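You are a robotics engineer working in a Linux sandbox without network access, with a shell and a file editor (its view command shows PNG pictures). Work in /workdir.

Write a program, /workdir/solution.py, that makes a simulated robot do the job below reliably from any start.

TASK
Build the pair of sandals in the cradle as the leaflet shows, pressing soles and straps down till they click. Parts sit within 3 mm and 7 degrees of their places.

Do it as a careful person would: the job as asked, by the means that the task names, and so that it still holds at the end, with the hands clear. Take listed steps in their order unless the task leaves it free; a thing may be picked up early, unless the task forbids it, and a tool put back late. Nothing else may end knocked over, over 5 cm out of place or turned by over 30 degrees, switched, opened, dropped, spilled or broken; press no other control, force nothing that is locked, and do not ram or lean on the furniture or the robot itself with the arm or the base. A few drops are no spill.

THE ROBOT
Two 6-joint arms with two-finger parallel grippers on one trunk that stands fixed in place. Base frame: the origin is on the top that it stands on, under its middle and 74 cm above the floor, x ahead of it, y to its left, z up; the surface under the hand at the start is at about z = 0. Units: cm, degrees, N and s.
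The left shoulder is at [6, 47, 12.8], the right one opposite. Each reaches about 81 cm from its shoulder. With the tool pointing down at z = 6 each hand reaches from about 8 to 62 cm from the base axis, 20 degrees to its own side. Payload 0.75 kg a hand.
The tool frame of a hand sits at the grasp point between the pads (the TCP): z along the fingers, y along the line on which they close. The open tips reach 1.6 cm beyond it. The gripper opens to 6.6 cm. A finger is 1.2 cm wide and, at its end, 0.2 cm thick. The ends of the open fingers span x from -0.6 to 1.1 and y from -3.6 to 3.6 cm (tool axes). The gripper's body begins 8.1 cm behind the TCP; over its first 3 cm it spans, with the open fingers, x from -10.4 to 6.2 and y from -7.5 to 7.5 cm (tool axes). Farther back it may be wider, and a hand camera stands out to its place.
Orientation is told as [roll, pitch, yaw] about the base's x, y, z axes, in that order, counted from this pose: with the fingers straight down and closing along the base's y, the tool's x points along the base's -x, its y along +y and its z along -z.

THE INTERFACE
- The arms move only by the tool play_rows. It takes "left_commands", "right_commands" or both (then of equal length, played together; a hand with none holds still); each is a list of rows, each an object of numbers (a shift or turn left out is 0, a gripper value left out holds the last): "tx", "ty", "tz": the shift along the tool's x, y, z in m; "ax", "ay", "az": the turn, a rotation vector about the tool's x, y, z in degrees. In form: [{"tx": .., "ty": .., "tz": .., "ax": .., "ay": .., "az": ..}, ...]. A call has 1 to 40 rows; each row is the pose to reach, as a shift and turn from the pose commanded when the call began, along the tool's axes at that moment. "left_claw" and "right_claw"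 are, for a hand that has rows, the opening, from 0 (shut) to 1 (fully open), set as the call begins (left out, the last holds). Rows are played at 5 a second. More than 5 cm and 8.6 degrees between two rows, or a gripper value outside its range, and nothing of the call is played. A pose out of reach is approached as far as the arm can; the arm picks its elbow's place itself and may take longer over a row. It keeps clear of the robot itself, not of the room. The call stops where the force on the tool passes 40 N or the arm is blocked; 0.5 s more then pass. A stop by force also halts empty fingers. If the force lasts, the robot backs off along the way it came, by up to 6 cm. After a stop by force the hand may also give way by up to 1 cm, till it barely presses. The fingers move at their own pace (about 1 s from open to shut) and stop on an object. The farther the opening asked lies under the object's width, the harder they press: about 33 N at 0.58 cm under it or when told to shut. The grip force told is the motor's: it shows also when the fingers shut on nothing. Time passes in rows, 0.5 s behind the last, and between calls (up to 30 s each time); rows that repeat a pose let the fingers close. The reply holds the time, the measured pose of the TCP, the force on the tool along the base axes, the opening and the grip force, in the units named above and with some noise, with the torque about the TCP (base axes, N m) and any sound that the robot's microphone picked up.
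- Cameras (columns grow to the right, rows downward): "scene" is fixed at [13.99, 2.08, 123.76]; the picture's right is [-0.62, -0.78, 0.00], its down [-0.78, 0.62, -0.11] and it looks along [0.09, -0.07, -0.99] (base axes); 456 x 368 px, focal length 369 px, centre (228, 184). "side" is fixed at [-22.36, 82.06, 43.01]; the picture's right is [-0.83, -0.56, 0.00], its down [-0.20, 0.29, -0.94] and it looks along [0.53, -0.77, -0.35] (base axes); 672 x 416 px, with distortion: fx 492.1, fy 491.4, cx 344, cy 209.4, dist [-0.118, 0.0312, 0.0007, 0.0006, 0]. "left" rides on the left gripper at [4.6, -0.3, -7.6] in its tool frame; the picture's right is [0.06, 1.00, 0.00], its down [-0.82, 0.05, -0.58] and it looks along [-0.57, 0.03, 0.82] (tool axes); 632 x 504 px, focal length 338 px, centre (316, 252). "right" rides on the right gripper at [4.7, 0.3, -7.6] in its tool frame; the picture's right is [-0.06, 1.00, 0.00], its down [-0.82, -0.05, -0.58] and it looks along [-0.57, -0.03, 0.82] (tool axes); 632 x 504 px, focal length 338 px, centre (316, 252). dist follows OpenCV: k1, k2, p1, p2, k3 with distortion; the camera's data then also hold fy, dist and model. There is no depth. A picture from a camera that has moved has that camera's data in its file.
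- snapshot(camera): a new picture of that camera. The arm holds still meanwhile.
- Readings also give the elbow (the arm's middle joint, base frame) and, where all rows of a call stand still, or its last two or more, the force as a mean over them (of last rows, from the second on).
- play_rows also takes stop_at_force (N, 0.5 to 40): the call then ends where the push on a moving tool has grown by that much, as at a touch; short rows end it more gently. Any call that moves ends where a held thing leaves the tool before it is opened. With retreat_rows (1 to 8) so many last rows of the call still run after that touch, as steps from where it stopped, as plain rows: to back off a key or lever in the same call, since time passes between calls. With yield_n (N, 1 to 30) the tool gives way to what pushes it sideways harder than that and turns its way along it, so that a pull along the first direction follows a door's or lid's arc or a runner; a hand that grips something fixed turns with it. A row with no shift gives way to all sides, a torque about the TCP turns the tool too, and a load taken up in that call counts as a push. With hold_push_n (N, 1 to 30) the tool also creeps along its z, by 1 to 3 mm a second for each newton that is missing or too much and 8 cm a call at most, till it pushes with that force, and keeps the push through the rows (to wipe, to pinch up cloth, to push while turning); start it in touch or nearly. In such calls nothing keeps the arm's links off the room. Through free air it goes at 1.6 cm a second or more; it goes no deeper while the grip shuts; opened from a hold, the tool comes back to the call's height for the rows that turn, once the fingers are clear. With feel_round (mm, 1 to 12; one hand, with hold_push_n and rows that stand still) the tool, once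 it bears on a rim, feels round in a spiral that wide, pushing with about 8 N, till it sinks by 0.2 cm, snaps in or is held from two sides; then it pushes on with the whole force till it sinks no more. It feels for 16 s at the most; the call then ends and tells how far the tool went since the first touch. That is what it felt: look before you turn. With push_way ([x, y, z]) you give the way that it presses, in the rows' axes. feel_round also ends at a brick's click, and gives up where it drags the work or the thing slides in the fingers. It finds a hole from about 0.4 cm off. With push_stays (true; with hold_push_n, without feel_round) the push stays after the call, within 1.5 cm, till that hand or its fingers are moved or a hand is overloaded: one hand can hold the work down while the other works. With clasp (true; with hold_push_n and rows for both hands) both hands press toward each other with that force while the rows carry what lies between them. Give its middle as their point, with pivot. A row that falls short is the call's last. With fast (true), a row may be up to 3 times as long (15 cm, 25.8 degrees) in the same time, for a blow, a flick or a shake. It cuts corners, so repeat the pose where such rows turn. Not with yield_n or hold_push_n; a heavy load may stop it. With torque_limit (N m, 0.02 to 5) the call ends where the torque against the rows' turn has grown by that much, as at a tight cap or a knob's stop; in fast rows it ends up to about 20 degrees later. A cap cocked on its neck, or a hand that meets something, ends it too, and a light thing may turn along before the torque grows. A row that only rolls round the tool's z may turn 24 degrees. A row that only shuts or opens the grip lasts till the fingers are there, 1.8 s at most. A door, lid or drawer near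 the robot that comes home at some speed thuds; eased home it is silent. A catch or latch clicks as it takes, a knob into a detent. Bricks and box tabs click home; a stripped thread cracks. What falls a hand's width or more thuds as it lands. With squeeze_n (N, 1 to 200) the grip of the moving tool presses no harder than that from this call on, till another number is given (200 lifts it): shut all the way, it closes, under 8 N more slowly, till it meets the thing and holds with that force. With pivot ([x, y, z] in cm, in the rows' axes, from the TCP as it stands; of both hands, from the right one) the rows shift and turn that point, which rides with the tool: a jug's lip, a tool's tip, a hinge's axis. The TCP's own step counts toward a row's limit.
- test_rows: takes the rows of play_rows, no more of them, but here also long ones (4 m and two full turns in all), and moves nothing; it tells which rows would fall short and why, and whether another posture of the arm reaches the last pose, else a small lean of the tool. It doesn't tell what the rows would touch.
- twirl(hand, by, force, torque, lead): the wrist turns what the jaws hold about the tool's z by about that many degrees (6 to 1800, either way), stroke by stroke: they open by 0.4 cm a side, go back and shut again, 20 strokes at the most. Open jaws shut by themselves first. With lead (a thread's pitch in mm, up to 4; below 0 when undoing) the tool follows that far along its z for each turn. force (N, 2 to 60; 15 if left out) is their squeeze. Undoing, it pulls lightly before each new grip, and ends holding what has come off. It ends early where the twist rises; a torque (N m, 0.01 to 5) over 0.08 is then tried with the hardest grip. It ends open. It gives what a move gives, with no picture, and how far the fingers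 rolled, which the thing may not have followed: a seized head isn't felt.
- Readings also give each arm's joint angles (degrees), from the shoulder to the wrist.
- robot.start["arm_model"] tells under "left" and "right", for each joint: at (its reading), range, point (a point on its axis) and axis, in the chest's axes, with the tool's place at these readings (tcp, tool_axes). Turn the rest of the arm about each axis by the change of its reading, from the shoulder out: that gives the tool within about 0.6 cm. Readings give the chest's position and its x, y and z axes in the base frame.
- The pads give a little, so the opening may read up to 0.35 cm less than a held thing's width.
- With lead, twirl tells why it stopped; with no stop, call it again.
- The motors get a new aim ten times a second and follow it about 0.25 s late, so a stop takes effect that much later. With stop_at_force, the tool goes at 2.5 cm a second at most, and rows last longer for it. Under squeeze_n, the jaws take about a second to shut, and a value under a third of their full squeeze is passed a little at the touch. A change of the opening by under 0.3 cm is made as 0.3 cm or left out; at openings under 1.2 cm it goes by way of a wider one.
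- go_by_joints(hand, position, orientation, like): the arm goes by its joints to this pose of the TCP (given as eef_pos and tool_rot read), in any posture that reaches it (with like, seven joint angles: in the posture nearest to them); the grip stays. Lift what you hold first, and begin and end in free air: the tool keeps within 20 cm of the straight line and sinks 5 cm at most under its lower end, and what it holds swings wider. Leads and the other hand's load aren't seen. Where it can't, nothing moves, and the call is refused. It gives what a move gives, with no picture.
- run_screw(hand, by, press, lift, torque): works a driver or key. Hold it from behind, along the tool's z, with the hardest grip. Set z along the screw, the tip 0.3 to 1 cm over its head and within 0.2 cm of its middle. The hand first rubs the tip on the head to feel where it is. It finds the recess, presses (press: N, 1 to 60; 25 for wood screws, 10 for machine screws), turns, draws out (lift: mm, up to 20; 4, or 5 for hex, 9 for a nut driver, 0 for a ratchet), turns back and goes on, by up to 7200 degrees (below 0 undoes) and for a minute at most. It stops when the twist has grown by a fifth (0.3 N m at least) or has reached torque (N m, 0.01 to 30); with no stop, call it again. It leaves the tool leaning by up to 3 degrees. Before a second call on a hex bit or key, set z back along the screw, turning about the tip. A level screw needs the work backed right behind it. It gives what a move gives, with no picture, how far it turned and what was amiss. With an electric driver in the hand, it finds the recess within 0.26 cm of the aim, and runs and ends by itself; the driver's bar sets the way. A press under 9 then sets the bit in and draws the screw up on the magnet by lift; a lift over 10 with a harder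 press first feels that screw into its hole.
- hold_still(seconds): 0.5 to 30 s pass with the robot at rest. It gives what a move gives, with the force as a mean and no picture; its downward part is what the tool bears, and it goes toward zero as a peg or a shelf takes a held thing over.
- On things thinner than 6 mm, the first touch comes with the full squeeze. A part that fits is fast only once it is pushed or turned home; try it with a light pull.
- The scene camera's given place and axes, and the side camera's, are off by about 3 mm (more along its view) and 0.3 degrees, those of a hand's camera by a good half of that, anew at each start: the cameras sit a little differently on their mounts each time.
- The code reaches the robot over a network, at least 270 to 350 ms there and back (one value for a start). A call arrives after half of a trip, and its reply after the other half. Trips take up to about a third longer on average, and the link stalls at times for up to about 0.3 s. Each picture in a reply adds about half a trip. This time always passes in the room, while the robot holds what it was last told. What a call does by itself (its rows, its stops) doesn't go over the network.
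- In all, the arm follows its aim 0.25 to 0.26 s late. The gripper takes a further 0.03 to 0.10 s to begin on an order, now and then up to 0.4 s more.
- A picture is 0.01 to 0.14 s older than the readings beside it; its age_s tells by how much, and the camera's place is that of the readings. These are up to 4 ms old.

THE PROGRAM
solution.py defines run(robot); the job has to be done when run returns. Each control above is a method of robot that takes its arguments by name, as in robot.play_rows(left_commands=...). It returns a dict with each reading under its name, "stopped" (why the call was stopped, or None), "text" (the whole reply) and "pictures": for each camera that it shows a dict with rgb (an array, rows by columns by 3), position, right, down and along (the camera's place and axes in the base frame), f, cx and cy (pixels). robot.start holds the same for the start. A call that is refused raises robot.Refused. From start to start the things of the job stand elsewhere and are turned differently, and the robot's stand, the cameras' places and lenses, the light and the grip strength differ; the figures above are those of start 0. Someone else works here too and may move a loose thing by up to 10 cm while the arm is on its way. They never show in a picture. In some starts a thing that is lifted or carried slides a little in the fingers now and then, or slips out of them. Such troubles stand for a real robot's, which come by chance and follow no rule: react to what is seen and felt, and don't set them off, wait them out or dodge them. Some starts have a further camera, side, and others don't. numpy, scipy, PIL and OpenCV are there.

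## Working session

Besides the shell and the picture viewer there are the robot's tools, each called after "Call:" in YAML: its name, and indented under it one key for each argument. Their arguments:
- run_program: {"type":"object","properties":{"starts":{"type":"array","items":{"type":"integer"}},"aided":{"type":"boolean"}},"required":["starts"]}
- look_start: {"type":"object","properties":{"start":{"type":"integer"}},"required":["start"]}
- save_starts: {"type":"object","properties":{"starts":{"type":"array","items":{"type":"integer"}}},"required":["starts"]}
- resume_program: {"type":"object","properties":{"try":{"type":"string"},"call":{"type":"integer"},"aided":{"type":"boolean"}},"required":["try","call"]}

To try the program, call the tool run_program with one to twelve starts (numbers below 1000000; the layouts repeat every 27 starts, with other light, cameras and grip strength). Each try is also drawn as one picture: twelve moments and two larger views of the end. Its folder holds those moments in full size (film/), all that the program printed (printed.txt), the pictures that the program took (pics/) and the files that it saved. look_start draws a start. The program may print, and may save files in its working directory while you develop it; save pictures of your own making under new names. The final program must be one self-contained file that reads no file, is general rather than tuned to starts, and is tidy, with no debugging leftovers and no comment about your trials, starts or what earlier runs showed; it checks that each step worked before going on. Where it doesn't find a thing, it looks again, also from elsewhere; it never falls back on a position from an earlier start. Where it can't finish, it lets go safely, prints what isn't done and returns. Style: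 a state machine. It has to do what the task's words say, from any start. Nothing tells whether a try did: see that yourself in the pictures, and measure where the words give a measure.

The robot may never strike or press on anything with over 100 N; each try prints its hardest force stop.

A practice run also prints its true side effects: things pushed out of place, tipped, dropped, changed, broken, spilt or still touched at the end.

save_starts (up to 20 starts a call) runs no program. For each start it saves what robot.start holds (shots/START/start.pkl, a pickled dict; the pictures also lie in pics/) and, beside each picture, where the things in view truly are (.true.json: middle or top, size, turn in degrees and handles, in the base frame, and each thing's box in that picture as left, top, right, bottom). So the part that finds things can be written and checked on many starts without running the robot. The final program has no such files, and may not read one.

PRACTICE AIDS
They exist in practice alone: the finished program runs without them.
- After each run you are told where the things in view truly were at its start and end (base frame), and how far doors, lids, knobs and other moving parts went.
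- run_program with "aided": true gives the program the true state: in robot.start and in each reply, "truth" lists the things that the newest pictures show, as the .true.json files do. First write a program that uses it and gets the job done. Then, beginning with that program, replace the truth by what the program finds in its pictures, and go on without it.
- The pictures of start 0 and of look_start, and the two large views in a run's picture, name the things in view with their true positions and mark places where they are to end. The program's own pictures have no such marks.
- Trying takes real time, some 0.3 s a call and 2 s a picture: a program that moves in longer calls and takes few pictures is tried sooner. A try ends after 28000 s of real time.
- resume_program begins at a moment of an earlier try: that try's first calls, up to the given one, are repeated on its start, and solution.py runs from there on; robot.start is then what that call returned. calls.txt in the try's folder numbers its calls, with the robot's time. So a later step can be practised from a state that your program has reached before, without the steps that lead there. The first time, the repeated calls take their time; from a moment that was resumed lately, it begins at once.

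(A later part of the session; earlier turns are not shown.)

```bash
cd /workdir; cat src/f_sight.py src/c_vision.py
```

```text
from e_room import *
# ------------------------------------------------------------------ the bench


def find_fixtures(view):
    """The cradle, the two racks and the leaflet in the overview."""
    view.find_paints(bench_tint([view]))
    yaws = spin(Z, np.arange(-30, 31, 1.5))

    def find(shape, paints, against, spot, reach, least):
        scores = (np.isin(view.paints, paints) - np.where(view.paints == BENCH, 1, against * ~np.isin(view.paints, paints)))
        _, fit, pose = view.search(scores.astype("f4"), shape, yaws, np.array(spot, float), reach, 0.4)[0]
        if fit < least:
            raise Trouble("the cradle, a rack or the leaflet doesn't show")
        return Thing(shape, pose)

    cradle = find(CRADLE, [GREY, WHITE], 0, [32, 0, 0], 22, 0.5)
    racks = [find(RACKS[side], [CORK], 0, put(cradle.pose, [15, 28 * side, 0]), 10, 0.2) for side in (1, -1)]
    leaflet = find(LEAFLET, [WHITE], 0.3, put(cradle.pose, [28, 0, 0]), 18, 0.3)
    return [cradle, *racks, find(LEAFLET, [WHITE], 0.3, leaflet.pose[:3, 3], 3, 0.3)]


def aimed(lens, target, distance, heading, slant, roll):
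    """Tool poses whose camera looks at the target; slant counts from straight down."""
    camera = shift(*target) @ spin(Z, heading) @ spin(Y, -slant) @ spin(Z, roll + 90) @ DOWN @ shift(z=-distance)
    return camera @ inv(lens)


def spread(postures, count):
    """So many of the postures, as unlike one another as can be."""
    scaled = postures / [10, 20, 30, 30, 25, 50]
    chosen = [norm(scaled - np.median(scaled, 0), axis=1).argmin()]
    while len(chosen) < count:
        chosen.append(norm(scaled[:, None] - scaled[chosen], axis=2).min(1).argmax())
    return postures[chosen]


def tour(start, postures):
    left = list(postures)
    while left:
        start = left.pop(np.argmin([np.abs((posture - start) * [2, 1, 1, 0.6, 0.6, 0.5]).max() for posture in left]))
        yield start


class Hand(Arm):
    """An arm with its camera."""

    def __init__(self, link, hand):
        super().__init__(link, hand)
        self.told = self.lens = self.tint = self.sample = None

    def mount(self, picture):
        """Finds out how the camera sits, from a picture of the open fingers. Tells how well they fit."""
        self.sample = View(picture)
        self.told = inv(self.nominal(self.posture)) @ self.sample.camera
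        self.lens, fit = fit_lens(self.sample, self.told, self.reading("opening"))
        self.mask(self.sample)
        return fit

    def mask(self, view):
        for piece in FINGER:
            for finger in np.split(put(inv(self.lens), fingers(piece, self.reading("opening"))), 2):
                if finger[:, Z].min() > 0.5:
                    view.block(finger)

    def look(self):
        view = View(self.link.call("snapshot", camera=self.hand)["pictures"][self.hand])
        view.arm, view.posture = self, self.invert(view.camera @ inv(self.told))
        if np.isnan(view.posture).any():
            view.posture = self.posture
        view.camera = self.tool(view.posture) @ self.lens
        self.mask(view)
        return view

    def close_views(self, thing, count, obstacles):
        """Postures, as unlike as can be, from which the camera looks at a thing."""
        ways = grid([22, 32], np.arange(-180, 180, 30), [0, 18, 36], np.arange(-90, 91, 45))
        postures = self.solve(aimed(self.lens, thing.pose[:3, 3], *ways.T))
        postures = postures[(postures[:, 4] > 35) & (np.abs(postures[:, [3, 5]]) < [80, 140]).all(1)]
        postures = postures[obstacles.crowding(postures, 6.6) == 0]
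        return spread(postures, count) if len(postures) else []

    def wide_views(self, spots, obstacles, leaflet, height):
        """Postures from which the camera sees each spot twice, as far as it can."""
        out, heading, slant, roll = grid(np.arange(14, 55, 8), np.arange(-110, 111, 12), [0, 20], [-40, 0, 40]).T
        postures = self.solve(shift(*self.shoulder[:2], height) @ spin(Z, heading) @ shift(out) @ spin(Y, slant) @ spin(Z, roll) @ DOWN)
        postures = postures[obstacles.crowding(postures, 6.6) == 0]
        cameras, back = self.tool(postures) @ self.lens, inv(leaflet.pose)
        ahead = put(inv(cameras), spots)
        pixels = self.sample.pixels(ahead)
        seen = self.sample.shows(pixels) & (np.abs(pixels - self.sample.centre) < [270, 215]).all(-1) & (norm(ahead, axis=-1) < 48)
        for camera, shown in zip(cameras, seen):
            shown[shown] = ~LEAFLET.hides(put(back, camera[:3, 3]), put(back, spots[shown]))
        chosen, times = [], np.zeros(len(spots), int)
        while True:
            gains = seen @ np.array([1, 0.4, 0])[times.clip(0, 2)]
            for k in chosen:
                gains[norm(cameras[:, :3, 3] - cameras[k, :3, 3], axis=1) < 7] = 0
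            if gains.max(initial=0) < 3:
                return postures[chosen]
            chosen.append(gains.argmax())
            times += seen[chosen[-1]]


def landmarks(view, scene):
    """Which shape of the scene shows most, some points of it, their pixels and how far these can be trusted."""
    turn = inv(view.swivel(scene))

    def moved(step):
        return [[(shape, inv(to_pose(step)) @ turn @ pose) for shape, pose in scene]]

    step, counts = align([view], moved, [2, 2, 2, 4, 4, 4], (14, 10, 7, 4, 2))
    outlines = [view.outline(shape, pose, []) for shape, pose in moved(step)[0]]
    k = np.argmax([len(outline[0]) for outline in outlines])
    return k, outlines[k][0][::20], outlines[k][1][::20], 0.1 * (counts[0, 1] / (counts[0, 0] + 1)) ** 4


def calibrate(arms, close, wide, fixtures):
    """Fits the errors of the arms and the places of the fixtures to close and wide views. Tells if that worked."""
    starts = [thing.pose for thing in fixtures]
    slack = np.r_[np.tile([2] * 6 + [0.04, 0.07] + [0.15] * 3 + [0.3] * 3, 2), np.tile([1, 1, 1.5], len(fixtures))]

    def scenes(numbers, views=close):
        poses = [start @ flat(*step) for start, step in zip(starts, numbers[28:].reshape(-1, 3))]
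        errors = dict(zip(arms, numbers[:28].reshape(2, 14)))
        backs = [inv(view.arm.tool(view.posture, errors[view.arm]) @ view.arm.lens) for view in views]
        return [[(thing.shape, back @ pose) for thing, pose in zip(fixtures, poses)] for back in backs]

    def misses(numbers):
        errors = [view.pixels(put(scene[k][1], points)) - pixels
                  for view, scene, (k, points, pixels, _) in zip(close, scenes(numbers), marks)]
        return np.concatenate(errors).ravel(), np.repeat([mark[3] for mark in marks], [error.size for error in errors])

    guess = np.zeros(len(slack))
    for _ in range(3):
        marks = [landmarks(view, scene) for view, scene in zip(close, scenes(guess))]
        for scale in (60, 20, 6):
            guess = settle(misses, guess, slack, scale, 2)
        guess, counts = align(close, scenes, slack, (6, 3), guess)
        if np.percentile(counts[:, 1] / (counts[:, 0] + 1), 15) > 0.6:
            break
    else:
        return False
    guess, _ = align(close + wide, lambda numbers: scenes(numbers, close + wide), slack, (5, 2), guess)
    for arm, errors in zip(arms, guess[:28].reshape(2, 14)):
        arm.errors = errors
    for thing, step in zip(fixtures, guess[28:].reshape(-1, 3)):
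        thing.pose = thing.pose @ flat(*step)
    for view in close + wide:
        view.camera = view.arm.tool(view.posture) @ view.arm.lens
    return True
from b_shapes import *
# -------------------------------------------------------------------- vision

# Each paint, from light to shade, as log(red / green) and log(blue / green) counted from the bench's.
TINTS = {BENCH: [(0, 0), (0.25, -0.02)], GREY: [(0.16, -0.18), (0.2, -0.26)], BLUE: [(-0.28, 0.07), (-0.6, 0.18)],
         BROWN: [(0.39, -0.37), (0.43, -0.41)], CORK: [(0.39, -0.55), (0.43, -0.64), (0.5, -0.85), (0.56, -1.1), (0.62, -1.35)],
         YELLOW: [(0.25, -0.58), (0.31, -0.8), (0.35, -1.1), (0.38, -1.5)],
         ORANGE: [(0.58, -0.48), (0.62, -0.68), (0.7, -0.9), (0.77, -1.15), (0.85, -1.5)],
         RED: [(0.6, -0.08), (0.68, -0.3), (0.9, -0.35), (1.1, -0.2), (1.3, -0.45)]}
TINT_STEPS = np.arange(-2, 2, 0.02)
PAINT_TABLE = np.array(list(TINTS), np.uint8)[np.argmin(
    [norm(grid(TINT_STEPS, TINT_STEPS)[:, None] - shades, axis=2).min(1) for shades in TINTS.values()], 0)].reshape(200, 200)


def tints(image):
    logs = np.log(image + 6)
    return np.dstack([logs[..., 0] - logs[..., 1], logs[..., 2] - logs[..., 1], logs.mean(2)])


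def bench_tint(views):
    """The tint and the brightness of the bench, which is the bluest large thing in these views."""
    samples = np.concatenate([tints(view.image)[~view.blocked][::23] for view in views])
    blueness = samples[:, 1] - samples[:, 0]
    return np.median(samples[blueness > np.percentile(blueness, 93) - 0.15], 0)


class View:
    """A picture with the pose of its camera."""

    def __init__(self, picture):
        self.focal, self.centre = picture["f"], np.array([picture["cx"], picture["cy"]]) - 0.5
        self.camera = shift(*picture["position"])
        self.camera[:3, :3] = Rotation.from_matrix(np.c_[picture["right"], picture["down"], picture["along"]]).as_matrix()
        self.image = cv2.GaussianBlur(np.asarray(picture["rgb"], "f4"), (0, 0), 0.6)
        self.blocked = np.zeros(self.image.shape[:2], bool)

    def find_paints(self, bench):
        relative = tints(self.image) - bench
        cells = np.rint((relative[..., :2] - TINT_STEPS[0]) / 0.02).astype(int).clip(0, len(TINT_STEPS) - 1)
        self.paints = PAINT_TABLE[cells[..., 0], cells[..., 1]]
        self.paints[(self.paints == GREY) & (relative[..., 2] > 0.25)] = WHITE
        self.paints[relative[..., 2] < -1.7] = GREY
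        # Glare takes the blue out of a cushion's top.
        for ring in cv2.findContours((self.paints == BLUE).astype(np.uint8), cv2.RETR_EXTERNAL, cv2.CHAIN_APPROX_SIMPLE)[0]:
            if cv2.contourArea(ring) > 20:
                cv2.fillConvexPoly(self.paints, cv2.convexHull(ring), BLUE)

    def pixels(self, points):
        """Where points in the camera's axes show."""
        return points[..., :2] / np.maximum(points[..., 2:], 0.3) * self.focal + self.centre

    def project(self, points):
        return self.pixels(put(inv(self.camera), points))

    def shows(self, pixels):
        size = np.array(self.blocked.shape[::-1])
        cells = np.rint(pixels).astype(int).clip(0, size - 1)
        return ((pixels > 4) & (pixels < size - 5)).all(-1) & ~self.blocked[cells[..., Y], cells[..., X]]

    def block(self, points):
        """Marks the picture as hidden behind the hull of these points, given in the camera's axes."""
        mask = np.zeros(self.blocked.shape, np.uint8)
        cv2.fillConvexPoly(mask, cv2.convexHull(np.clip(self.pixels(points), -4000, 4000).astype(np.int32)), 1)
        self.blocked |= cv2.dilate(mask, np.ones((7, 7), np.uint8)) > 0

    def silhouette(self, shape, pose, margin=0):
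        mask = np.zeros(self.blocked.shape, np.uint8)
        seen = put(inv(self.camera) @ pose, shape.corners)
        if seen[:, Z].max() > 2 and (np.abs(self.pixels(seen) - self.centre) < 900).all(1).any():
            shape.draw(mask, self.project, pose)
        return cv2.dilate(mask, np.ones((2 * margin + 1,) * 2, np.uint8)) > 0

    def spot(self, pixels, height):
        """Where the pixels lie on a level plane."""
        rays = np.concatenate([(pixels - self.centre) / self.focal, np.ones_like(pixels[..., :1])], -1) @ self.camera[:3, :3].T
        return self.camera[:3, 3] + rays * (height - self.camera[Z, 3]) / np.minimum(rays[..., Z:], -1e-3)

    def from_above(self, image, xs, ys, height):
        """The image as it falls on a level plane, with rows along x and columns along y."""
        pixels = self.project(level(grid(xs, ys), height)).reshape(len(xs), len(ys), 2)
        return cv2.remap(image, pixels.astype("f4"), None, cv2.INTER_LINEAR)

    def search(self, scores, shape, poses, spot, reach, cell=0.25):
        """Of the poses, shifted to within reach of the spot, the one whose silhouette best covers the high scores."""
        eye, height = self.camera[:3, 3], spot[Z] + 0.8
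        poses = shift(*spot) @ poses

        def cast(points):
            return (eye + (points - eye) * (height - eye[Z]) / (points[..., Z:] - eye[Z]))[..., :2] - spot[:2]

        half, slack = int(np.abs(cast(put(poses, shape.corners))).max() / cell) + 4, int(reach / cell)
        steps = np.arange(-half - slack, half + slack + 1) * cell
        plane = self.from_above(scores, spot[X] + steps, spot[Y] + steps, height)
        found = []
        for pose in poses:
            inside = shape.draw(np.zeros((2 * half + 1,) * 2, np.uint8), lambda p: cast(p)[..., ::-1] / cell + half, pose)
            rim = cv2.dilate(inside, np.ones((7, 7), np.uint8)) - inside
            stencil = inside - rim * min(inside.sum() / rim.sum(), 1.0)
            _, best, _, (column, row) = cv2.minMaxLoc(cv2.matchTemplate(plane, stencil.astype("f4"), cv2.TM_CCORR))
            found.append((best / norm(stencil), best / np.abs(stencil).sum(),
                          shift((row - slack) * cell, (column - slack) * cell) @ pose))
        return sorted(found, key=lambda item: -item[0])

    def outline(self, shape, pose, others):
        """The edge points of a shape that show, with their pixels, normals and weights. Poses are in the camera's axes."""
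        points, along, face, other = np.swapaxes(shape.edges, 0, 1)
        sight = unit(inv(pose)[:3, 3] - points)
        front, behind = (sight * face).sum(1), (sight * other).sum(1)
        rim, mark = front * behind < 0, (face == other).all(1) & (face[:, Z] == 1)
        crease = (front > 0) & (behind > 0) & (((face * other).sum(1) < 0.6) | mark)
        seen = put(pose, points)
        k = np.flatnonzero((rim | crease) & (seen[:, Z] > 2) & self.shows(self.pixels(seen)))
        k = k[::len(k) // 500 + 1]
        outside = put(pose, points[k] + 0.04 * unit(face[k] + other[k]) + 0.05 * sight[k])
        free = np.abs((sight[k] * along[k]).sum(1)) < 0.95
        for body, place in others:
            free &= ~body.hides(inv(place)[:3, 3], put(inv(place), outside))
        k = k[free]
        pixels = self.pixels(seen[k])
        normals = unit(self.pixels(put(pose, points[k] + 0.05 * along[k])) - pixels)[:, ::-1] * [1, -1]
        return points[k], pixels, normals, np.where(rim[k] | mark[k], 1, 0.4)

    def nearest_edges(self, pixels, normals, reach):
        """How far along each normal the picture has an edge; NaN where it has none."""
        if not len(pixels):
            return np.zeros(0)
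        steps = np.arange(-reach - 1, reach + 1.01, 0.5)
        lines = pixels[:, None] + steps[:, None] * normals[:, None]
        colours = sum(cv2.remap(self.image, (lines + side * normals[:, None, ::-1] * [1, -1]).astype("f4"), None,
                                cv2.INTER_LINEAR, borderMode=cv2.BORDER_REPLICATE) for side in (-1, 0, 1)) / 3
        change = colours[:, 2:] - colours[:, :-2]
        strength = np.sqrt(change.mean(2) ** 2 + 4 * change.var(2))
        before, here, after = strength[:, :-2], strength[:, 1:-1], strength[:, 2:]
        share = here / (strength.max(1, keepdims=True) + 1e-6)
        peaks = (here > before) & (here >= after) & (here > 4) & (share > 0.25)
        places = steps[2:-2] + 0.25 * (before - after) / np.minimum(before - 2 * here + after, -1e-6)
        best = np.where(peaks, (np.abs(places) + 0.5) / (share + 1e-6), np.inf).argmin(1)
        return np.where(peaks, places, np.nan)[np.arange(len(best)), best]

    def slopes(self, blur):
        soft = cv2.GaussianBlur(self.image, (0, 0), blur).mean(2)
        return np.dstack([cv2.Sobel(soft, -1, 1, 0), cv2.Sobel(soft, -1, 0, 1)]) * ~self.blocked[..., None] / 8

    def on_edges(self, slopes, points, normals):
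        """For each set of points in the camera's axes, how well it lies on edges that run across these normals."""
        cells = np.rint(self.pixels(points)).astype(int).clip(0, np.array(self.blocked.shape[::-1]) - 1)
        return np.minimum(np.abs((slopes[cells[..., Y], cells[..., X]] * normals).sum(-1)), 8).sum(-1)

    def swivel(self, scene, reach=56):
        """The turn of the camera that best lays the edges of the scene's shapes on the picture."""
        _, pixels, normals, _ = map(np.concatenate, zip(*(self.outline(shape, pose, scene) for shape, pose in scene)))
        slopes, every = self.slopes(1.8), len(pixels) // 350 + 1
        rays = level((pixels[::every] - self.centre) / self.focal, 1)

        def best_of(turns):
            scores = self.on_edges(slopes, rays @ Rotation.from_rotvec(turns, degrees=True).as_matrix(), normals[::every])
            return scores.max(), turns[scores.argmax()]

        pans = np.degrees(np.arange(-reach, reach + 1, 3) / self.focal)
        turn = max((best_of(grid(pans, pans, [roll])) for roll in np.arange(-9, 9.1, 1.5)), key=lambda found: found[0])[1]
        return to_pose(np.r_[0, 0, 0, best_of(turn + grid(*[np.linspace(-0.6, 0.6, 7)] * 3))[1]])


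def settle(misses, guess, slack, scale, rounds=3):
    """Robust least squares: guess is improved so that misses(guess) gets small, each number within its slack of 0."""
    for _ in range(rounds):
        errors, weights = misses(guess)
        slopes = np.array([misses(guess + nudge)[0] - errors for nudge in np.diag(slack * 0.02)]) / 0.02
        weighted = slopes * weights / (1 + (errors / scale) ** 2) ** 2
        guess = guess - slack * np.linalg.solve(weighted @ slopes.T + np.eye(len(slack)), weighted @ errors + guess / slack)
    return guess


def align(views, scenes, slack, reaches, guess=None, fitted=None):
    """Fits numbers to the edges in the views.

    scenes(numbers) gives for each view a list of shapes with their poses in the camera's axes. The first `fitted`
    of them are fitted; the rest only hide. Returns the numbers and, per view, how many edge points show and fit.
    """
    slack = np.asarray(slack, float)
    guess = np.zeros(len(slack)) if guess is None else guess
    for reach in reaches:
        matches = []
        for i, (view, scene) in enumerate(zip(views, scenes(guess))):
            for j, (shape, pose) in enumerate(scene[:fitted]):
                points, pixels, normals, weights = view.outline(shape, pose, scene)
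                offsets = view.nearest_edges(pixels, normals, reach)
                targets = (pixels * normals).sum(1) + np.nan_to_num(offsets)
                matches.append((i, j, points, normals, targets, weights * np.isfinite(offsets)))
        owners, weights = np.concatenate([[m[0]] * len(m[2]) for m in matches]), np.concatenate([m[5] for m in matches])

        def misses(numbers):
            placed = scenes(numbers)
            return np.concatenate([(views[i].pixels(put(placed[i][j][1], points)) * normals).sum(1) - targets
                                   for i, j, points, normals, targets, _ in matches]), weights * 0.5

        guess = settle(misses, guess, slack, 0.4 * reach + 0.2)
    good = (np.abs(misses(guess)[0]) < 1.2) & (weights > 0)
    return guess, np.array([((owners == i).sum(), good[owners == i].sum()) for i in range(len(views))])


def fit_lens(view, told, opening):
    """Where the hand's camera sits in the tool's axes, from the edges of the open fingers."""
    lines = ((0, 1, np.linspace(0.2, 0.8, 8)), (1, 2, np.linspace(0.04, 0.85, 25)), (0, 3, np.linspace(0.04, 0.6, 18)))
    points, ahead = (fingers(np.concatenate([FINGERTIP[a] + np.outer(parts + more, FINGERTIP[b] - FINGERTIP[a])
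                                             for a, b, parts in lines]), opening) for more in (0, 0.02))

    def seen(numbers, what):
        return view.pixels(put(inv(told @ to_pose(numbers)), what))

    guess = np.zeros(6)
    for reach in (18, 12, 8, 4, 2):
        pixels = seen(guess, points)
        normals = unit(seen(guess, ahead) - pixels)[:, ::-1] * [1, -1]
        offsets = view.nearest_edges(pixels, normals, reach)
        found = np.isfinite(offsets) & view.shows(pixels)

        def misses(numbers):
            return ((seen(numbers, points) - pixels) * normals).sum(1) - np.nan_to_num(offsets), found

        guess = settle(misses, guess, np.array([0.2, 0.2, 0.3, 0.12, 0.12, 0.12]), 0.6 * reach)
    return told @ to_pose(guess), (found & (np.abs(misses(guess)[0]) < 1.2)).mean()
```

```bash
cd /workdir; cat dev/devrun.py dev/rec.py dev/build.py dev/sm.py dev/lg.sh dev/ed.py; cat solution.py
```

```text
"""Runs the job with a log of states and fits (log.txt) and a record of all replies (rec.pkl)."""
import sys,pickle,time,traceback,os; sys.path[:0]=['/workdir/src']
import i_job,g_bench,d_arm,h_plan,c_vision
from i_job import *
np.set_printoptions(precision=2,suppress=True,linewidth=220)
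STATES='set_up find_cradle calibrate search choose approach take weigh_up carry set_down aim insert push release inspect press tick_off recover finish'.split()
class G: states={}; resume=None; job=None; n=0; rec=[]; looks=[]; truth=None; f=None; t0=time.time(); last=None; stop=None
def log(*a): print(*a,file=G.f,flush=True)
def fm(v,p=2): return '['+' '.join(f'{x:.{p}f}' for x in np.ravel(v))+']'
def tinfo(t): return (KINDS.index(t.kind),t.side,t.pose.copy())
def truth_near(part,spot):
    c=[t for t in G.truth or [] if t['name'].endswith(part.kind.name)]
    if not c: return ''
    t=min(c,key=lambda t:norm(t['centre']-spot)); return f"truth d={fm(spot-t['centre'])} yaw {t['yaw']} tilt {t['tilt']}"
def wrap(o,name,fn):
    old=getattr(o,name); setattr(o,name,lambda *a,**k: fn(old,*a,**k))
def call(old,s,c,**k):
    before={a.hand:None if a.command is None else a.command.copy() for a in G.job.arms}
    r=old(s,c,**k); G.n+=1
    G.rec.append(dict(n=G.n,c=c,k=k,before=before,r={x:({m:{u:w for u,w in p.items() if u!='rgb'} for m,p in v.items()} if x=='pictures' else v) for x,v in r.items() if x!='text'}))
    if r.get('truth'): G.truth=r['truth']
    if r.get('heard'): log('    heard',G.n,r['heard'])
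    if r.get('stopped'): log('    STOPPED',G.n,r['stopped'])
    return r
def look(old,a):
    v=old(a); j=G.job; v.n=G.n; b=j.bench; m=j.move
    G.looks.append(dict(n=G.n,state=G.last,hand=a.hand,opening=a.reading('opening'),errors=a.errors,lens=a.lens,told=a.told,tint=a.tint,posture=v.posture,
        fixtures=[t.pose for t in (b.cradle,*b.racks,b.leaflet)],loose=[tinfo(t) for t in b.loose],built=[tinfo(t) for t in b.built],
        part=m and tinfo(m.part),side=m and m.side,grasp=m and m.grasp and vars(m.grasp),target=m and m.target,hold=j.hold,truth=G.truth))
    return v
def alg(old,*a,**k):
    r=old(*a,**k); G.counts=r[1].sum(0); G.numbers=r[0]; return r
def confirm(old,b,part,views,*k):
    p=part.pose; r=old(b,part,views,*k); log(f'    confirm {G.n} {r} moved',fm(part.middle-put(p,part.shape.middle)),f'{apart(p,part.pose)[1]:.1f}',getattr(G,'counts',''),truth_near(part,part.middle)); return r
def held(old,view,part,hold,*a):
    r=old(view,part,hold,*a)
    if r is None: log('    held',G.n,'NONE',G.counts,view.arm.reading('opening'))
    else: log('    held',G.n,fm(to_step(shift(*-PAD)@r@inv(hold)@shift(*PAD))),G.counts,f'sq {G.numbers[6]:.3f} op',view.arm.reading('opening'),truth_near(part,put(view.arm.pose@r,part.shape.middle)))
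    return r
def register(old,b,*h):
    try: return old(b,*h)
    finally: log('    register',G.n,fm(G.numbers),G.counts)
def close_in(old,a,goal,*k):
    n=G.n; r=old(a,goal,*k); log('    close_in',G.n-n,fm(r),'rot',fm(to_step(a.pose@inv(goal))[3:],1)); return r
def sink(old,a,d,*k):
    p=a.pose
    try: return old(a,d,*k)
    finally: log(f'    sink {G.n} {d:.2f} went',fm(put(a.pose,PAD)-put(p,PAD)),'F',a.reading('contact_force'),f'proud {G.job.proud():.2f}' if G.last in('insert','push') else '')
def bear(old,a,pt,f,*k):
    p=a.pose
    try: return old(a,pt,f,*k)
    finally: log(f'    bear {G.n} {f} went',fm(put(a.pose,pt)-put(p,pt)),fm(to_step(a.pose@inv(p))[3:],1),'F',a.reading('contact_force'))
def rub(old,a,*k):
    p=a.pose
    try: return old(a,*k)
    finally: log(f'    rub {G.n} went',fm(put(a.pose,PAD)-put(p,PAD)),'F',a.reading('contact_force'),f'proud {G.job.proud():.2f} op',a.reading('opening'))
def place(old,b,part,side,*k):
    r=old(b,part,side,*k); o=part.offset_from(raised(b.goal(part.kind,side),.12))
    if G.last!='choose' or r: log('    in_place',r,fm(o),fm(to_step(inv(b.goal(part.kind,side))@part.pose)),G.counts)
    return r
def stock(old,b,views):
    r=old(b,views); log('    stock',len(views),'views:',len(b.loose),'loose',len(b.built),'built;','; '.join(f'{t.kind.name} {fm(t.middle,1)} t{np.degrees(np.arccos(t.pose[2,2])):.0f}' for t in b.loose)); return r
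def desc(m):
    g=m.grasp; q0,q1=m.arm.solve(np.array([m.part.pose@g.pose,m.target@g.pose])); z=g.pose[:3,2]
    return f"{m.part.kind.name} {m.side} at {fm(m.part.middle,0)} c{m.cost:.1f} {m.arm.hand} w{g.width:.1f}+{g.opening-g.width:.1f} b{np.degrees(np.arctan2(z[0],-z[2])):.0f} q {fm(q0,0)} > {fm(q1,0)} {'' if m.builds else 'ASIDE '+fm(put(m.target,m.part.shape.middle),0)}"
def state(name):
    def f(old,j):
        G.last=name
        if name not in('carry','release','tick_off','choose'): log(f'  {name} @{G.n} {time.time()-G.t0:.0f}s')
        if name=='approach' or name=='carry' and not j.move.builds: log('MOVE' if name=='approach' else '    to',desc(j.move))
        if name=='tick_off': log('DONE',j.move.part.kind.name,j.move.side,'@',G.n)
        if name in('choose','weigh_up','aim'): keep(j,name)
        if G.stop and G.stop(j,name): return None
        try: return old(j)
        except Trouble as t: log('TROUBLE',G.n,name,t); raise
        finally:
            if name in('calibrate','tick_off'): save()
    return f
def shared():
    d={f'k{i}':k for i,k in enumerate(KINDS)}; d.update({f's{i}_{s}':k.shapes[s] for i,k in enumerate(KINDS) for s in(1,-1)}); d.update(c=CRADLE,l=LEAFLET,r1=RACKS[1],r2=RACKS[-1],link=G.job.link,a0=G.job.arms[0],a1=G.job.arms[1]); return d
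def keep(j,name):
    import io; ids={id(v):k for k,v in shared().items()}
    class P(pickle.Pickler):
        def persistent_id(s,o): return ids.get(id(o)) if not isinstance(o,np.ndarray) or o is not j.bench.room else 'room'
    b=io.BytesIO(); P(b).dump((name,{k:v for k,v in vars(j).items() if k!='views'},[{k:v for k,v in vars(a).items() if k!='sample'} for a in j.arms],j.link.clicks)); G.states[G.n]=b.getvalue()
    if 'samples' not in G.states: G.states['samples']=[a.sample for a in j.arms]
def restore(j,run,n):
    import io,glob; st=pickle.load(open(glob.glob(f'/workdir/runs/{run}*')[0]+'/rec.pkl','rb'))['states']; sh=shared()
    class U(pickle.Unpickler):
        def persistent_load(s,k): return sh.get(k)
    name,d,arms,j.link.clicks=U(io.BytesIO(st[n])).load(); vars(j).update(d); j.troubles=[]; G.n=n
    for a,d,sm in zip(j.arms,arms,st['samples']): vars(a).update(d); a.sample=sm
    j.bench.room=room_heights(j.bench.cradle,j.bench.leaflet); j.set_up=getattr(j,name)
def save(): pickle.dump(dict(rec=G.rec,looks=G.looks,states=G.states),open('rec.pkl','wb'))
def install():
    wrap(Link,'call',call); wrap(Hand,'look',look); wrap(Bench,'confirm',confirm); wrap(i_job,'fit_held',held); wrap(Bench,'register',register)
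    wrap(g_bench,'align',alg); wrap(Arm,'close_in',close_in); wrap(Arm,'sink',sink); wrap(Arm,'rub',rub); wrap(Bench,'in_place',place); wrap(Arm,'bear_down',bear); wrap(Bench,'take_stock',stock)
    for n in STATES:
        if hasattr(Job,n): wrap(Job,n,state(n))
def run(robot):
    G.f=open('log.txt','w'); install(); G.job=j=Job(robot)
    if G.resume: restore(j,*G.resume)
    try: j.run()
    except BaseException: log(traceback.format_exc()); raise
    finally: save(); print('calls',G.n,'moves',j.moves,'troubles',len(j.troubles),f'{time.time()-G.t0:.0f}s')
import sys,pickle,glob,json; sys.path[:0]=['/workdir/src','/workdir/dev']
from i_job import *
from PIL import Image
np.set_printoptions(precision=2,suppress=True,linewidth=220)
class Rec:
    def __init__(s,run):
        s.dir=glob.glob(f'/workdir/runs/{run}*')[0]; d=pickle.load(open(s.dir+'/rec.pkl','rb')); s.rec={e['n']:e for e in d['rec']}; s.looks={e['n']:e for e in d['looks']}
        fs=sorted((f for f in glob.glob(s.dir+'/pics/*.png') if '/000_' not in f),key=lambda f:int(f.split('/')[-1].split('_')[0])); ns=[n for n,e in s.rec.items() if e['c']=='snapshot']
        s.files=dict(zip(ns,fs))
    def pic(s,n):
        cam=s.rec[n]['k']['camera']; return dict(s.rec[n]['r']['pictures'][cam],rgb=np.array(Image.open(s.files[n]).convert('RGB')))
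    def at(s,n):
        """view, arm, bench, part, look record"""
        L=s.looks[n]
        class Lk: readings={L['hand']+'_opening':L['opening']}; call=lambda *a,**k:{'pictures':{L['hand']:s.pic(n)}}
        a=Hand(Lk(),L['hand']); a.errors,a.lens,a.told,a.tint=L['errors'],L['lens'],L['told'],L['tint']; v=a.look()
        th=lambda t:Thing(KINDS[t[0]].shapes[t[1]],t[2],KINDS[t[0]],t[1])
        B=Bench([Thing(sh,p) for sh,p in zip((CRADLE,RACKS[1],RACKS[-1],LEAFLET),L['fixtures'])]); B.loose=[th(t) for t in L['loose']]; B.built=[th(t) for t in L['built']]
        part=None
        for t in B.built: t.pose=B.goal(t.kind,t.side)
        if L['part']: part=next((t for t in B.loose if np.allclose(t.pose,L['part'][2])),None) or th(L['part'])
        return v,a,B,part,L
PAL=np.array([(255,255,255),(100,180,230),(40,70,130),(255,160,0),(0,255,255),(0,110,255),(0,0,255),(90,50,20),(90,90,90),(0,0,0)],'u1')
def overlay(v,bodies,scale=1,labels=False,crop=None,raw=None):
    im=np.ascontiguousarray((v.image if raw is None else raw)[...,::-1].clip(0,255).astype('u1'))
    if labels: im=PAL[np.where(v.blocked,9,v.paints)]
    im=cv2.resize(im,None,fx=scale,fy=scale,interpolation=cv2.INTER_CUBIC if scale>1 else cv2.INTER_AREA); sc=[(s,inv(v.camera)@p) for s,p in bodies]
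    for s,p in sc:
        for q in v.outline(s,p,sc)[1]: cv2.circle(im,tuple(np.rint((q+.5)*scale-.5).astype(int).tolist()),1 if scale>=1 else 0,(0,255,0),-1)
    if crop is not None:
        c=((v.project(crop[0])+.5)*scale).astype(int); h=crop[1]; im=cv2.copyMakeBorder(im,h,h,h,h,0); c=c.clip(0,np.array(im.shape[1::-1])-2*h); im=im[c[1]:c[1]+2*h,c[0]:c[0]+2*h]
    return np.ascontiguousarray(im[::-1,::-1])
def show(ims,cols,out='a'):
    ims=list(ims)
    while len(ims)%cols: ims.append(ims[0]*0)
    cv2.imwrite(f'/workdir/pics/{out}.png',np.vstack([np.hstack(ims[k:k+cols]) for k in range(0,len(ims),cols)]))
def tag(im,t): cv2.putText(im,str(t),(4,16),0,.55,(0,255,255),2); return im
"""python3 dev/build.py [out]: concatenates src/ into one file."""
import glob,re,sys
parts=[re.sub(r'^from [a-i]_\w+ import \*\n','',open(f).read(),flags=re.M).strip('\n') for f in sorted(glob.glob('/workdir/src/[a-i]_*.py'))]
out=sys.argv[1] if len(sys.argv)>1 else '/workdir/solution.py'
open(out,'w').write('\n\n\n'.join(parts)+'\n'); compile(open(out).read(),out,'exec'); print(out,sum(1 for _ in open(out)),'lines')
"""Summary of a run's log: one line per finished part."""
import sys,re,glob
for d in sorted(sum((glob.glob(f'/workdir/runs/{a}*') for a in sys.argv[1:] if a[0]!='-'),[])):
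    print('==',d.split('/')[-1]); last=0; ev=[]; F=None; ci=0
    for l in open(d+'/log.txt'):
        w=l.split()
        if not w: continue
        if w[0]=='MOVE':
            m=re.search(r'MOVE (.*?) -?1 at.* c([\d.]+) (\w).* (w[\d.]+)\S* (b\S+)',l); ev.append(f"{'aside:'+m[1][:3] if 'ASIDE' in l else 'go'}({m[3]} c{m[2]} {m[4]} {m[5]})")
        elif w[0]=='to' and not ev[-1].startswith('aside'): ev.append('->aside')
        elif w[0]=='TROUBLE': ev.append('!!'+' '.join(w[1:])[:64].replace('the ',''))
        elif w[0]=='insert': ev.append(f'ins{ci}'); ci=0
        elif w[0]=='aim': ci=0
        elif w[0]=='close_in': ci+=int(w[1])
        elif w[0]=='rub': ev.append('rub'+re.search(r'proud (\S+)',l)[1])
        elif w[0]=='in_place' and w[1]=='False': ev.append('OFF'+re.search(r'\[.*?\]',l)[0])
        elif w[0]=='held' and 'NONE' in l: ev.append('unseen')
        elif w[0]=='STOPPED' and 'force' in l: ev.append('FORCE')
        elif w[0]=='heard': ev.append(w[2])
        elif w[0]=='bear': F=float(re.search(r'(\S+)\]$',l.strip())[1]); nb=1
        elif w[0]=='DONE': n=int(w[-1]); print(f"{' '.join(w[1:-2])[:16]:16} @{n} +{n-last}",*ev,f'F{F:.0f}' if F else ''); last=n; ev=[]; F=None
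        elif w[0]=='Traceback' or 'Error' in w[0]: ev.append(l.strip()[:100])
    if ev: print('rest',*ev)
#!/bin/bash
# lg.sh RUN FROM TO : log lines between two call numbers
awk -v a=$2 -v b=$3 'match($0,/@ ?[0-9]+/){n=substr($0,RSTART+1,RLENGTH-1)+0} n>=a&&n<=b' /workdir/runs/$1*/log.txt | sed 's/\(stock.\{38\}\).*/\1/; s/ 0.00 0.00 0.00 0.00 0.00 0.00\]/]/' | cut -c1-150
"""sub(file, old, new): exact, unique replacement in src/."""
def sub(f,old,new):
    import glob; p=glob.glob(f'/workdir/src/{f}*.py')[0]; s=open(p).read()
    assert s.count(old)==1,(f,s.count(old),old[:60]); open(p,'w').write(s.replace(old,new))
import sys; sys.path.insert(0,'/workdir/dev')
import devrun
from devrun import run
devrun.G.stop=lambda j,name: len(j.troubles)>7
```

```bash
cd /workdir; cat src/b_shapes.py; python3 dev/sm.py 022
```

```text
from a_geometry import *
# -------------------------------------------------------------------- shapes

WHITE, CORK, BROWN, BLUE, YELLOW, ORANGE, RED, BENCH, GREY, UNSEEN = range(10)
STRAP_PAINTS = (YELLOW, ORANGE, RED)


def circle(x, y, radius, count=24):
    angle = np.arange(count) * 2 * np.pi / count
    return np.c_[x + radius * np.cos(angle), y + radius * np.sin(angle)]


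def box(x, y, half_x, half_y):
    return np.array([[-1, -1], [1, -1], [1, 1], [-1, 1]]) * [half_x, half_y] + [x, y]


def level(ring, z):
    return np.c_[ring, np.broadcast_to(z, len(ring))]


def spline(points, count, closed=False):
    """Points along a smooth curve, and the normals to their right."""
    points = np.r_[points, points[:1]] if closed else points
    curve = CubicSpline(np.arange(len(points)), points, bc_type="periodic" if closed else "not-a-knot")
    along = np.linspace(0, len(points) - 1, count, endpoint=not closed)
    return curve(along), unit(curve(along, 1))[:, ::-1] * [1, -1]


class Shape:
    """A body made of prisms, with points along its edges and the two faces that meet at each."""

    def __init__(self, paint):
        self.paint, self.prisms, self.solids = paint, [], []
        self.edges, self.cloud = np.zeros((0, 4, 3)), np.zeros((0, 3))

    @cached_property
    def corners(self):
        return np.concatenate([ring.reshape(-1, 3) for prism in self.prisms for ring in prism])

    @cached_property
    def middle(self):
        return (self.corners.min(0) + self.corners.max(0)) / 2

    def add_edges(self, starts, ends, faces, others, frame):
        counts = np.round(norm(ends - starts, axis=1) / 0.3 + 0.25).astype(int)
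        which = np.repeat(np.arange(len(starts)), counts)
        part = np.concatenate([(np.arange(count) + 0.5) / max(count, 1) for count in counts])[:, None]
        edges = np.stack([starts[which] + (ends - starts)[which] * part, unit(ends - starts)[which],
                          faces[which], others[which]], 1) @ frame[:3, :3].T
        self.edges = np.r_[self.edges, edges]

    def add_walls(self, rings, frame=np.eye(4), hole=False, foot=True):
        """Adds the edges of a wall that runs through rings, from the lowest up."""
        rings = np.array(rings)
        if (cv2.contourArea(rings[0, :, :2].astype("f4"), True) > 0) == hole:
            rings = rings[:, ::-1]
        ahead = np.roll(rings, -1, 1)
        walls = unit(np.cross((ahead - rings)[:-1] + (ahead - rings)[1:], np.diff(rings, axis=0)))
        top = np.tile([0, 0, 1.0], (rings.shape[1], 1))
        faces = [-top, *walls, top]
        for k in range(0 if foot else 1, len(rings)):
            self.add_edges(rings[k], ahead[k], faces[k + 1], faces[k], frame)
        for k in range(len(walls) if foot and not hole else 0):
            self.add_edges(rings[k], rings[k + 1], walls[k], np.roll(walls[k], 1, 0), frame)

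    def add_mark(self, ring, z):
        top = np.tile([0, 0, 1.0], (len(ring), 1))
        self.add_edges(level(ring, z), level(np.roll(ring, -1, 0), z), top, top, np.eye(4))

    def add_solid(self, ring, low, high, frame=np.eye(4), holes=()):
        self.prisms.append([put(frame, np.array([level(r, low), level(r, high)])) for r in (ring, *holes)])
        first, last = np.r_[ring.min(0) - 0.05, np.min(low)], np.r_[ring.max(0) + 0.05, np.max(high)]
        mask = np.zeros(np.ceil((last - first) * 40).astype(int)[1::-1] + 1, np.uint8)
        cv2.fillPoly(mask, [np.round((r - first[:2]) * 640).astype(np.int32) for r in (ring, *holes)], 1, shift=4)
        inside = np.argwhere(mask[::8, ::8])[:, ::-1] / 5 + first[:2]
        heights = np.linspace(first[Z], last[Z], 2 if len(inside) > 600 else int((last - first)[Z] / 0.22) + 2)
        self.cloud = np.r_[self.cloud, put(frame, np.concatenate([level(np.r_[inside, ring], z) for z in heights]))]
        self.solids.append((inv(frame), first, last, cv2.erode(mask, np.ones((3, 3), np.uint8)) > 0))

    def add_prism(self, ring, low, high, frame=np.eye(4), holes=(), foot=True):
        for outline in (ring, *holes):
            self.add_walls([level(outline, low), level(outline, high)], frame, outline is not ring, foot)
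        self.add_solid(ring, low, high, frame, holes)

    def hides(self, eye, points):
        """Which of the points the body hides from the eye, all in its own axes."""
        hidden = np.zeros(len(points), bool)
        for frame, first, last, mask in self.solids:
            start = put(frame, eye)
            rays = put(frame, points) - start + 1e-9
            walls = (np.array([first, last])[:, None] - start) / rays
            enter, leave = np.maximum(walls.min(0).max(1), 0), np.minimum(walls.max(0).min(1), 1)
            k = np.flatnonzero((leave > enter) & ~hidden)
            if len(k):
                count = int(np.clip(((leave - enter)[k] * norm(rays[k, :2], axis=1)).max() / 0.12, 3, 48))
                spots = start[:2] + np.linspace(enter[k], leave[k], count)[..., None] * rays[k, :2]
                cells = np.rint((spots - first[:2]) * 40).astype(int).clip(0, np.array(mask.shape[::-1]) - 1)
                hidden[k] = mask[cells[..., Y], cells[..., X]].any(0)
        return hidden

    def draw(self, canvas, project, pose):
        """Fills the body's silhouette."""
        for prism in self.prisms:
            rings = [np.round(np.clip(project(put(pose, ends)), -4000, 4000) * 16).astype(np.int32) for ends in prism]
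            for end in (0, 1):
                cv2.fillPoly(canvas, [ring[end] for ring in rings], 1, shift=4)
            low, high = rings[0]
            for wall in np.stack([low, high, np.roll(high, 1, 0), np.roll(low, 1, 0)], 1):
                cv2.fillConvexPoly(canvas, wall, 1, shift=4)
        return canvas


# The left sole, toes toward +x; the right one is its mirror image.
SOLE = np.array([
    [-8.576, -0.048], [-8.019, -1.504], [-6.85, -2.236], [-5.42, -2.43], [-3.925, -2.36], [-2.022, -2.294],
    [-0.712, -2.347], [0.845, -2.672], [2.741, -3.212], [4.037, -3.364], [5.351, -3.331], [6.95, -2.8],
    [8.177, -1.674], [8.576, -0.132], [8.049, 1.37], [6.958, 2.434], [5.706, 3.072], [4.133, 3.363],
    [2.423, 3.329], [1.031, 3.116], [-0.622, 2.831], [-2.043, 2.698], [-3.832, 2.628], [-5.084, 2.604],
    [-6.732, 2.382], [-8.097, 1.511]])
# The pairs of slots: middle x and y, half the distance between the two, length.
SLOTS = {"heel strap": (-3.946, 0.14, 2.02, 1.508), "ankle strap": (-0.68, 0.215, 2.052, 1.707),
         "middle strap": (2.242, 0.181, 2.542, 1.707), "toe strap": (5.164, -0.113, 2.601, 1.707)}
# The middle line of an arched strap, as y and z from the top of a leg to the crown.
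ARCHES = {"toe strap": [(2.601, 1.578), (2.534, 2.317), (2.17, 3.093), (1.277, 3.702), (0, 3.872)],
          "middle strap": [(2.542, 1.832), (2.484, 2.8), (2.103, 3.767), (1.229, 4.466), (0, 4.643)],
          "ankle strap": [(2.052, 1.906), (2.162, 3.283), (1.905, 4.526), (1.153, 5.387), (0, 5.625)]}
LOOP = [(-0.67, 2.024), (-1.807, 1.93), (-3.009, 1.636), (-4.0, 0.905), (-4.341, 0)]
PLATE, OUTSOLE, MIDSOLE, FOOTBED = 1.17, 0.88, 1.4, 0.7
POCKET, PEGS = (-6.27, 0.05), ((-1.99, 0.05), (6.88, 0.05))
ACROSS = spin(Z, 90) @ spin(X, 90)


def make_outsole(side):
    shape = Shape(WHITE)
    shape.add_prism(spline(SOLE, 78, True)[0] * [1, side], 0, OUTSOLE)
    for x, y in PEGS:
        shape.add_solid(circle(x, y * side, 0.33, 8), OUTSOLE, OUTSOLE + 0.65)
    return shape


def make_midsole(side):
    shape = Shape(CORK)
    shape.add_prism(spline(SOLE, 78, True)[0] * [1, side], 0, MIDSOLE)
    shape.add_solid(circle(PEGS[1][X], PEGS[1][Y] * side, 0.28, 8), MIDSOLE, MIDSOLE + 0.4)
    shape.add_mark(circle(*POCKET, 1.21) * [1, side], MIDSOLE)
    for (x, y, half, length), way in itertools.product(SLOTS.values(), (-1, 1)):
        shape.add_mark(box(x, y * side + way * half, length / 2, 0.185), MIDSOLE)
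    return shape


def make_footbed(side):
    curve, normals = spline(SOLE, 104, True)
    curve = curve - 0.05 * normals
    rims = []
    for way, rim in ((-1, curve[:53]), (1, np.r_[curve[52:], curve[:1]][::-1])):
        points = rim
        for x, y, half, length in SLOTS.values():
            rear, front = x - length / 2 - 0.06, x + length / 2 + 0.06
            outer, inner = np.interp([rear, front], *rim.T), y + way * (half - 0.245)
            notch = [(rear, outer[0]), (rear, inner), (front, inner), (front, outer[1])]
            points = np.r_[points[points[:, X] < rear - 0.1], notch, points[points[:, X] > front + 0.1]]
        rims.append(points)
    shape = Shape(BROWN)
    shape.add_prism(np.r_[rims[0], rims[1][-2:0:-1]] * [1, side], 0, FOOTBED, holes=[circle(*POCKET, 1.23) * [1, side]])
    return shape


def make_cushion():
    shape = Shape(BLUE)
    shape.add_walls([level(circle(0, 0, r, 60), z) for r, z in ((1.05, 0), (1.167, 0.14), (1.167, 1.43), (1.05, 1.57))])
    shape.add_solid(circle(0, 0, 1.11), 0.05, 1.52)
    return shape


def arch(name, count):
    half = np.array(ARCHES[name])
    return spline(np.r_[half, half[-2::-1] * [-1, 1]], count)


def make_arch(name, paint):
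    line, normals = arch(name, 25)
    half = line[0, 0]
    line = np.r_[[(half, 0), (half, 0.26)], line, [(-half, 0.26), (-half, 0)]]
    normals = np.r_[[(1, 0)] * 3, normals[1:-1], [(-1, 0)] * 3] * np.r_[0.06, [0.14] * 27, 0.06][:, None]
    width = np.tile(np.r_[0.62, [0.775] * 27, 0.62], 2)
    shape = Shape(paint)
    shape.add_prism(np.r_[line + normals, (line - normals)[::-1]], -width, width, ACROSS)
    return shape


def loop(count):
    return spline(np.r_[LOOP, np.array(LOOP)[-2::-1] * [1, -1]], count)


def make_heel_strap():
    shape = Shape(RED)
    width = np.array([0.49, 0.67, 0.67, 0.67, 0.67, 0.49])
    for y in (-2.024, 2.024):
        post = np.c_[y + np.array([0.055, 0.133, 0.133, -0.133, -0.133, -0.055]), [0, 0.29, 5.15, 5.15, 0.29, 0]]
        shape.add_prism(post, -width, width, ACROSS)
    line, normals = loop(21)
    shape.add_prism(np.r_[line + 0.128 * normals, (line - 0.128 * normals)[::-1]], 3.9, 5.09)
    return shape


def resting(shape, *turns):
    """Poses of a shape that lies on a level top, turned these ways, with its middle over the origin."""
    poses = [turn @ shift(*-shape.middle) for turn in turns]
    return [raised(pose, -put(pose, shape.corners)[:, Z].min()) for pose in poses]


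def seat(side):
    return shift(-0.016, 5.549 * side, PLATE)


def make_cradle():
    shape = Shape(GREY)
    shape.add_prism(box(0, 0, 10.406, 10.957), 0, PLATE)
    for x, y in box(0, 0, 9.518, 9.989):
        shape.add_mark(circle(x, y, 0.465, 10), PLATE + 0.03)
    curve, normals = spline(SOLE, 500, True)
    for side, (first, last) in itertools.product((1, -1), ((-50, 54), (200, 291))):
        k = np.linspace(first, last, 20).round().astype(int)
        wall = np.r_[curve[k] + 0.575 * normals[k], (curve[k] + 0.109 * normals[k])[::-1]] * [1, side]
        shape.add_prism(wall + seat(side)[:2, 3], PLATE, PLATE + 0.5, foot=False)
    return shape


def make_rack(side):
    shape = Shape(CORK)
    shape.add_prism(box(0, 0, 1.675, 16.4), 0, 1.38)
    shape.add_prism(box(-4.26, 4.1 * side, 0.43, 0.58), 0, 4.12)
    shape.add_prism(box(-2.75, 4.1 * side, 1.08, 0.58), 0, 0.54)
    for y in (-14.36, -10.244, -6.65, -1.545, 2.081, 6.112, 9.679, 14.89):
        shape.add_mark(box(0, y * side, 0.82, 0.187), 1.38)
    return shape


def make_leaflet():
    shape = Shape(WHITE)
    shape.add_prism(EASEL, -21, 21, spin(X, 90))
    return shape


EASEL = np.array([[-9.65, 0], [5.65, 26.5], [9.65, 0]])
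# The bench that the cradle is screwed to, in the cradle's axes. Walls stand behind it and to its right.
BENCH_FROM, BENCH_TO = np.array([-40, -60.7]), np.array([42, 60])
CRADLE, LEAFLET = make_cradle(), make_leaflet()
RACKS = {side: make_rack(side) for side in (1, -1)}

# The hand as convex pieces, in tool axes. A finger's y counts from its pad.
FINGERTIP = np.array([[0.78, 0.03, 1.85], [-0.22, 0, 1.77], [-2.146, 0.537, -3.5], [1.526, 2.069, -2.2]])
FINGER = [np.r_[FINGERTIP, [[-2.5, 0.62, -4.5], [-2.5, 2.6, -4.5], [2.3, 0.5, -2.9], [1.75, 2.5, -3.0]]],
          np.r_[[(x, y, z) for x, z in circle(1.85, -3.75, 1.05, 10) for y in (0.5, 2.65)],
                grid([-2.4, 2.1], [0.6, 2.7], [-4.4, -5.6])]]
BODY = [grid([-2.4, 2.4], [-6, 6], [-7.8, -5.6]), grid([-2.4, 3.2], [-7.5, 7.5], [-10.6, -7.8]),
        grid([3, 6.3], [-1.6, 1.6], [-10, -6.8]), grid([-2.8, 2.8], [-3, 3], [-22.5, -10.6]),
        np.array([(x, y, z) for x, z in ((-9.2, -8.2), (-10.5, -11.5), (-6.6, -13.3), (-2, -12.5), (-5, -10))
                  for y in (-2.4, 2.4)])]
PAD, TIP = np.array([0.28, 0, 1.3]), np.array([0.28, 0, 1.8])


def skin(pieces, spacing):
    """Points spread over the surfaces of convex pieces."""
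    points = [*pieces]
    for piece in pieces:
        for a, b, c in piece[ConvexHull(piece).simplices]:
            parts = np.linspace(0, 1, int(max(norm(b - a), norm(c - a), norm(c - b)) / spacing) + 2)
            parts = grid(parts, parts)
            points.append(a + parts[parts.sum(1) < 1.001] @ [b - a, c - a])
    points = np.concatenate(points)
    return points[np.unique(np.floor(points / spacing), axis=0, return_index=True)[1]]


FINGER_SKIN, BODY_SKIN = np.r_[FINGERTIP, skin(FINGER[:1], 0.55), skin(FINGER[1:], 1.3)], skin(BODY, 2.2)


def fingers(points, opening):
    """The same points on the one finger and then on the other."""
    points = points + np.multiply.outer(opening, [[0, 0.5, 0]])
    return np.concatenate([points, points * [1, -1, 1]], -2)
== 022_start1
outsole -1       @118 +118 go(r c2.0 w5.0 b0) ins6 rub0.05 
outsole 1        @144 +26 go(l c2.0 w5.0 b0) ins6 rub0.05 
cork midsole 1   @176 +32 go(l c2.0 w5.0 b0) ins3 rub0.14 snap F18
cork midsole -1  @242 +66 go(r c2.2 w5.0 b-14) ins27 rub0.20 snap F19
heel cushion -1  @273 +31 go(r c2.0 w2.3 b0) ins9 
heel cushion 1   @342 +69 go(l c3.3 w2.3 b-0) ins42 
footbed 1        @426 +84 go(l c2.0 w4.9 b0) ins48 rub0.16 snap F19
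footbed -1       @484 +58 aside:ank(r c2.4 w0.3 b90) go(r c2.2 w4.9 b-14) ins6 rub0.18 snap F25
toe strap -1     @559 +75 aside:toe(r c4.2 w5.5 b90) aside:toe(r c4.6 w5.5 b105) aside:toe(r c4.6 w0.3 b90) aside:toe(r c4.1 w5.5 b105) go(r c2.0 w5.5 b48) ins18 snap F18
toe strap 1      @627 +68 aside:toe(l c4.1 w5.5 b105) go(l c2.0 w5.5 b48) ins15 snap F26
middle strap -1  @717 +90 aside:mid(l c4.8 w0.3 b75) unseen !!645 weigh_up middle strap isn't in fingers aside:mid(r c4.1 w5.3 b90) go(r c2.0 w5.3 b48) ins9 rub0.39 snap F28
middle strap 1   @820 +103 aside:mid(l c5.6 w0.3 b75) unseen !!746 weigh_up middle strap isn't in fingers aside:mid(l c4.8 w0.3 b90) go(l c2.0 w5.3 b48) ins6 snap F26
ankle strap 1    @893 +73 go(l c1.5 w4.6 b54) ins42 snap F31
ankle strap -1   @924 +31 go(r c0.4 w4.6 b54) ins3 snap F24
heel strap -1    @1018 +94 aside:hee(r c6.3 w0.3 b-75) go(r c0.4 w4.3 b8) ins42 snap F20
heel strap 1     @1094 +76 go(l c0.5 w4.3 b-8) ins33 snap F22
== 022_start4
outsole -1       @223 +223 go(r c2.0 w5.0 b0) ins12 rub0.20 OFF[0.09 0.16 0.43] go(r c3.3 w5.0 b0) ins27 rub0.17 OFF[0.03 0.09 0.39] go(r c3.3 w5.0 b0) ins9 rub0.20 
outsole 1        @308 +85 go(l c2.1 w5.0 b-14) ins51 rub-0.16 
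cork midsole 1   @369 +61 go(l c2.0 w5.0 b0) ins27 rub0.18 snap F18
cork midsole -1  @458 +89 go(r c2.2 w5.0 b-14) ins51 rub0.14 snap F9
heel cushion -1  @537 +79 go(r c2.0 w2.3 b0) ins39 rub0.40 !!522 inspect heel cushion doesn't show in its place 
heel cushion 1   @632 +95 go(l c2.3 w2.3 b0) !!540 approach heel cushion isn't where it was go(l c2.3 w2.3 b-0) ins57 
footbed 1        @677 +45 go(l c2.2 w4.9 b-14) ins6 rub0.14 snap F24
footbed -1       @759 +82 go(r c2.0 w4.9 b0) ins48 rub0.16 snap F18
toe strap -1     @1094 +335 go(r c4.3 w5.5 b42) ins30 ins51 ins66 FORCE OFF[0.17 0.04 0.75] ins57 FORCE OFF[0.60 0.22 0.86] ->aside go(r c2.0 w5.5 b48) ins6 snap F24
toe strap 1      @1189 +95 go(l c2.8 w5.5 b48) ins66 snap F12
middle strap 1   @1305 +116 aside:mid(l c4.5 w0.3 b90) go(l c2.0 w5.3 b48) ins51 rub1.21 rub0.53 snap F18
middle strap -1  @1473 +168 aside:mid(l c4.3 w5.3 b90) go(l c2.2 w5.3 b48) ins72 snap F24
ankle strap -1   @1563 +90 aside:ank(r c2.6 w4.6 b90) aside:ank(r c2.6 w4.6 b105) go(r c0.4 w4.6 b48) ins6 snap F26
ankle strap 1    @1614 +51 go(r c0.4 w4.6 b54) ins24 snap F25
heel strap -1    @1677 +63 aside:hee(r c2.6 w4.3 b-75) go(r c0.4 w4.3 b-8) ins3 snap F24
heel strap 1     @1752 +75 go(l c0.5 w4.3 b-8) ins42 snap F27
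```

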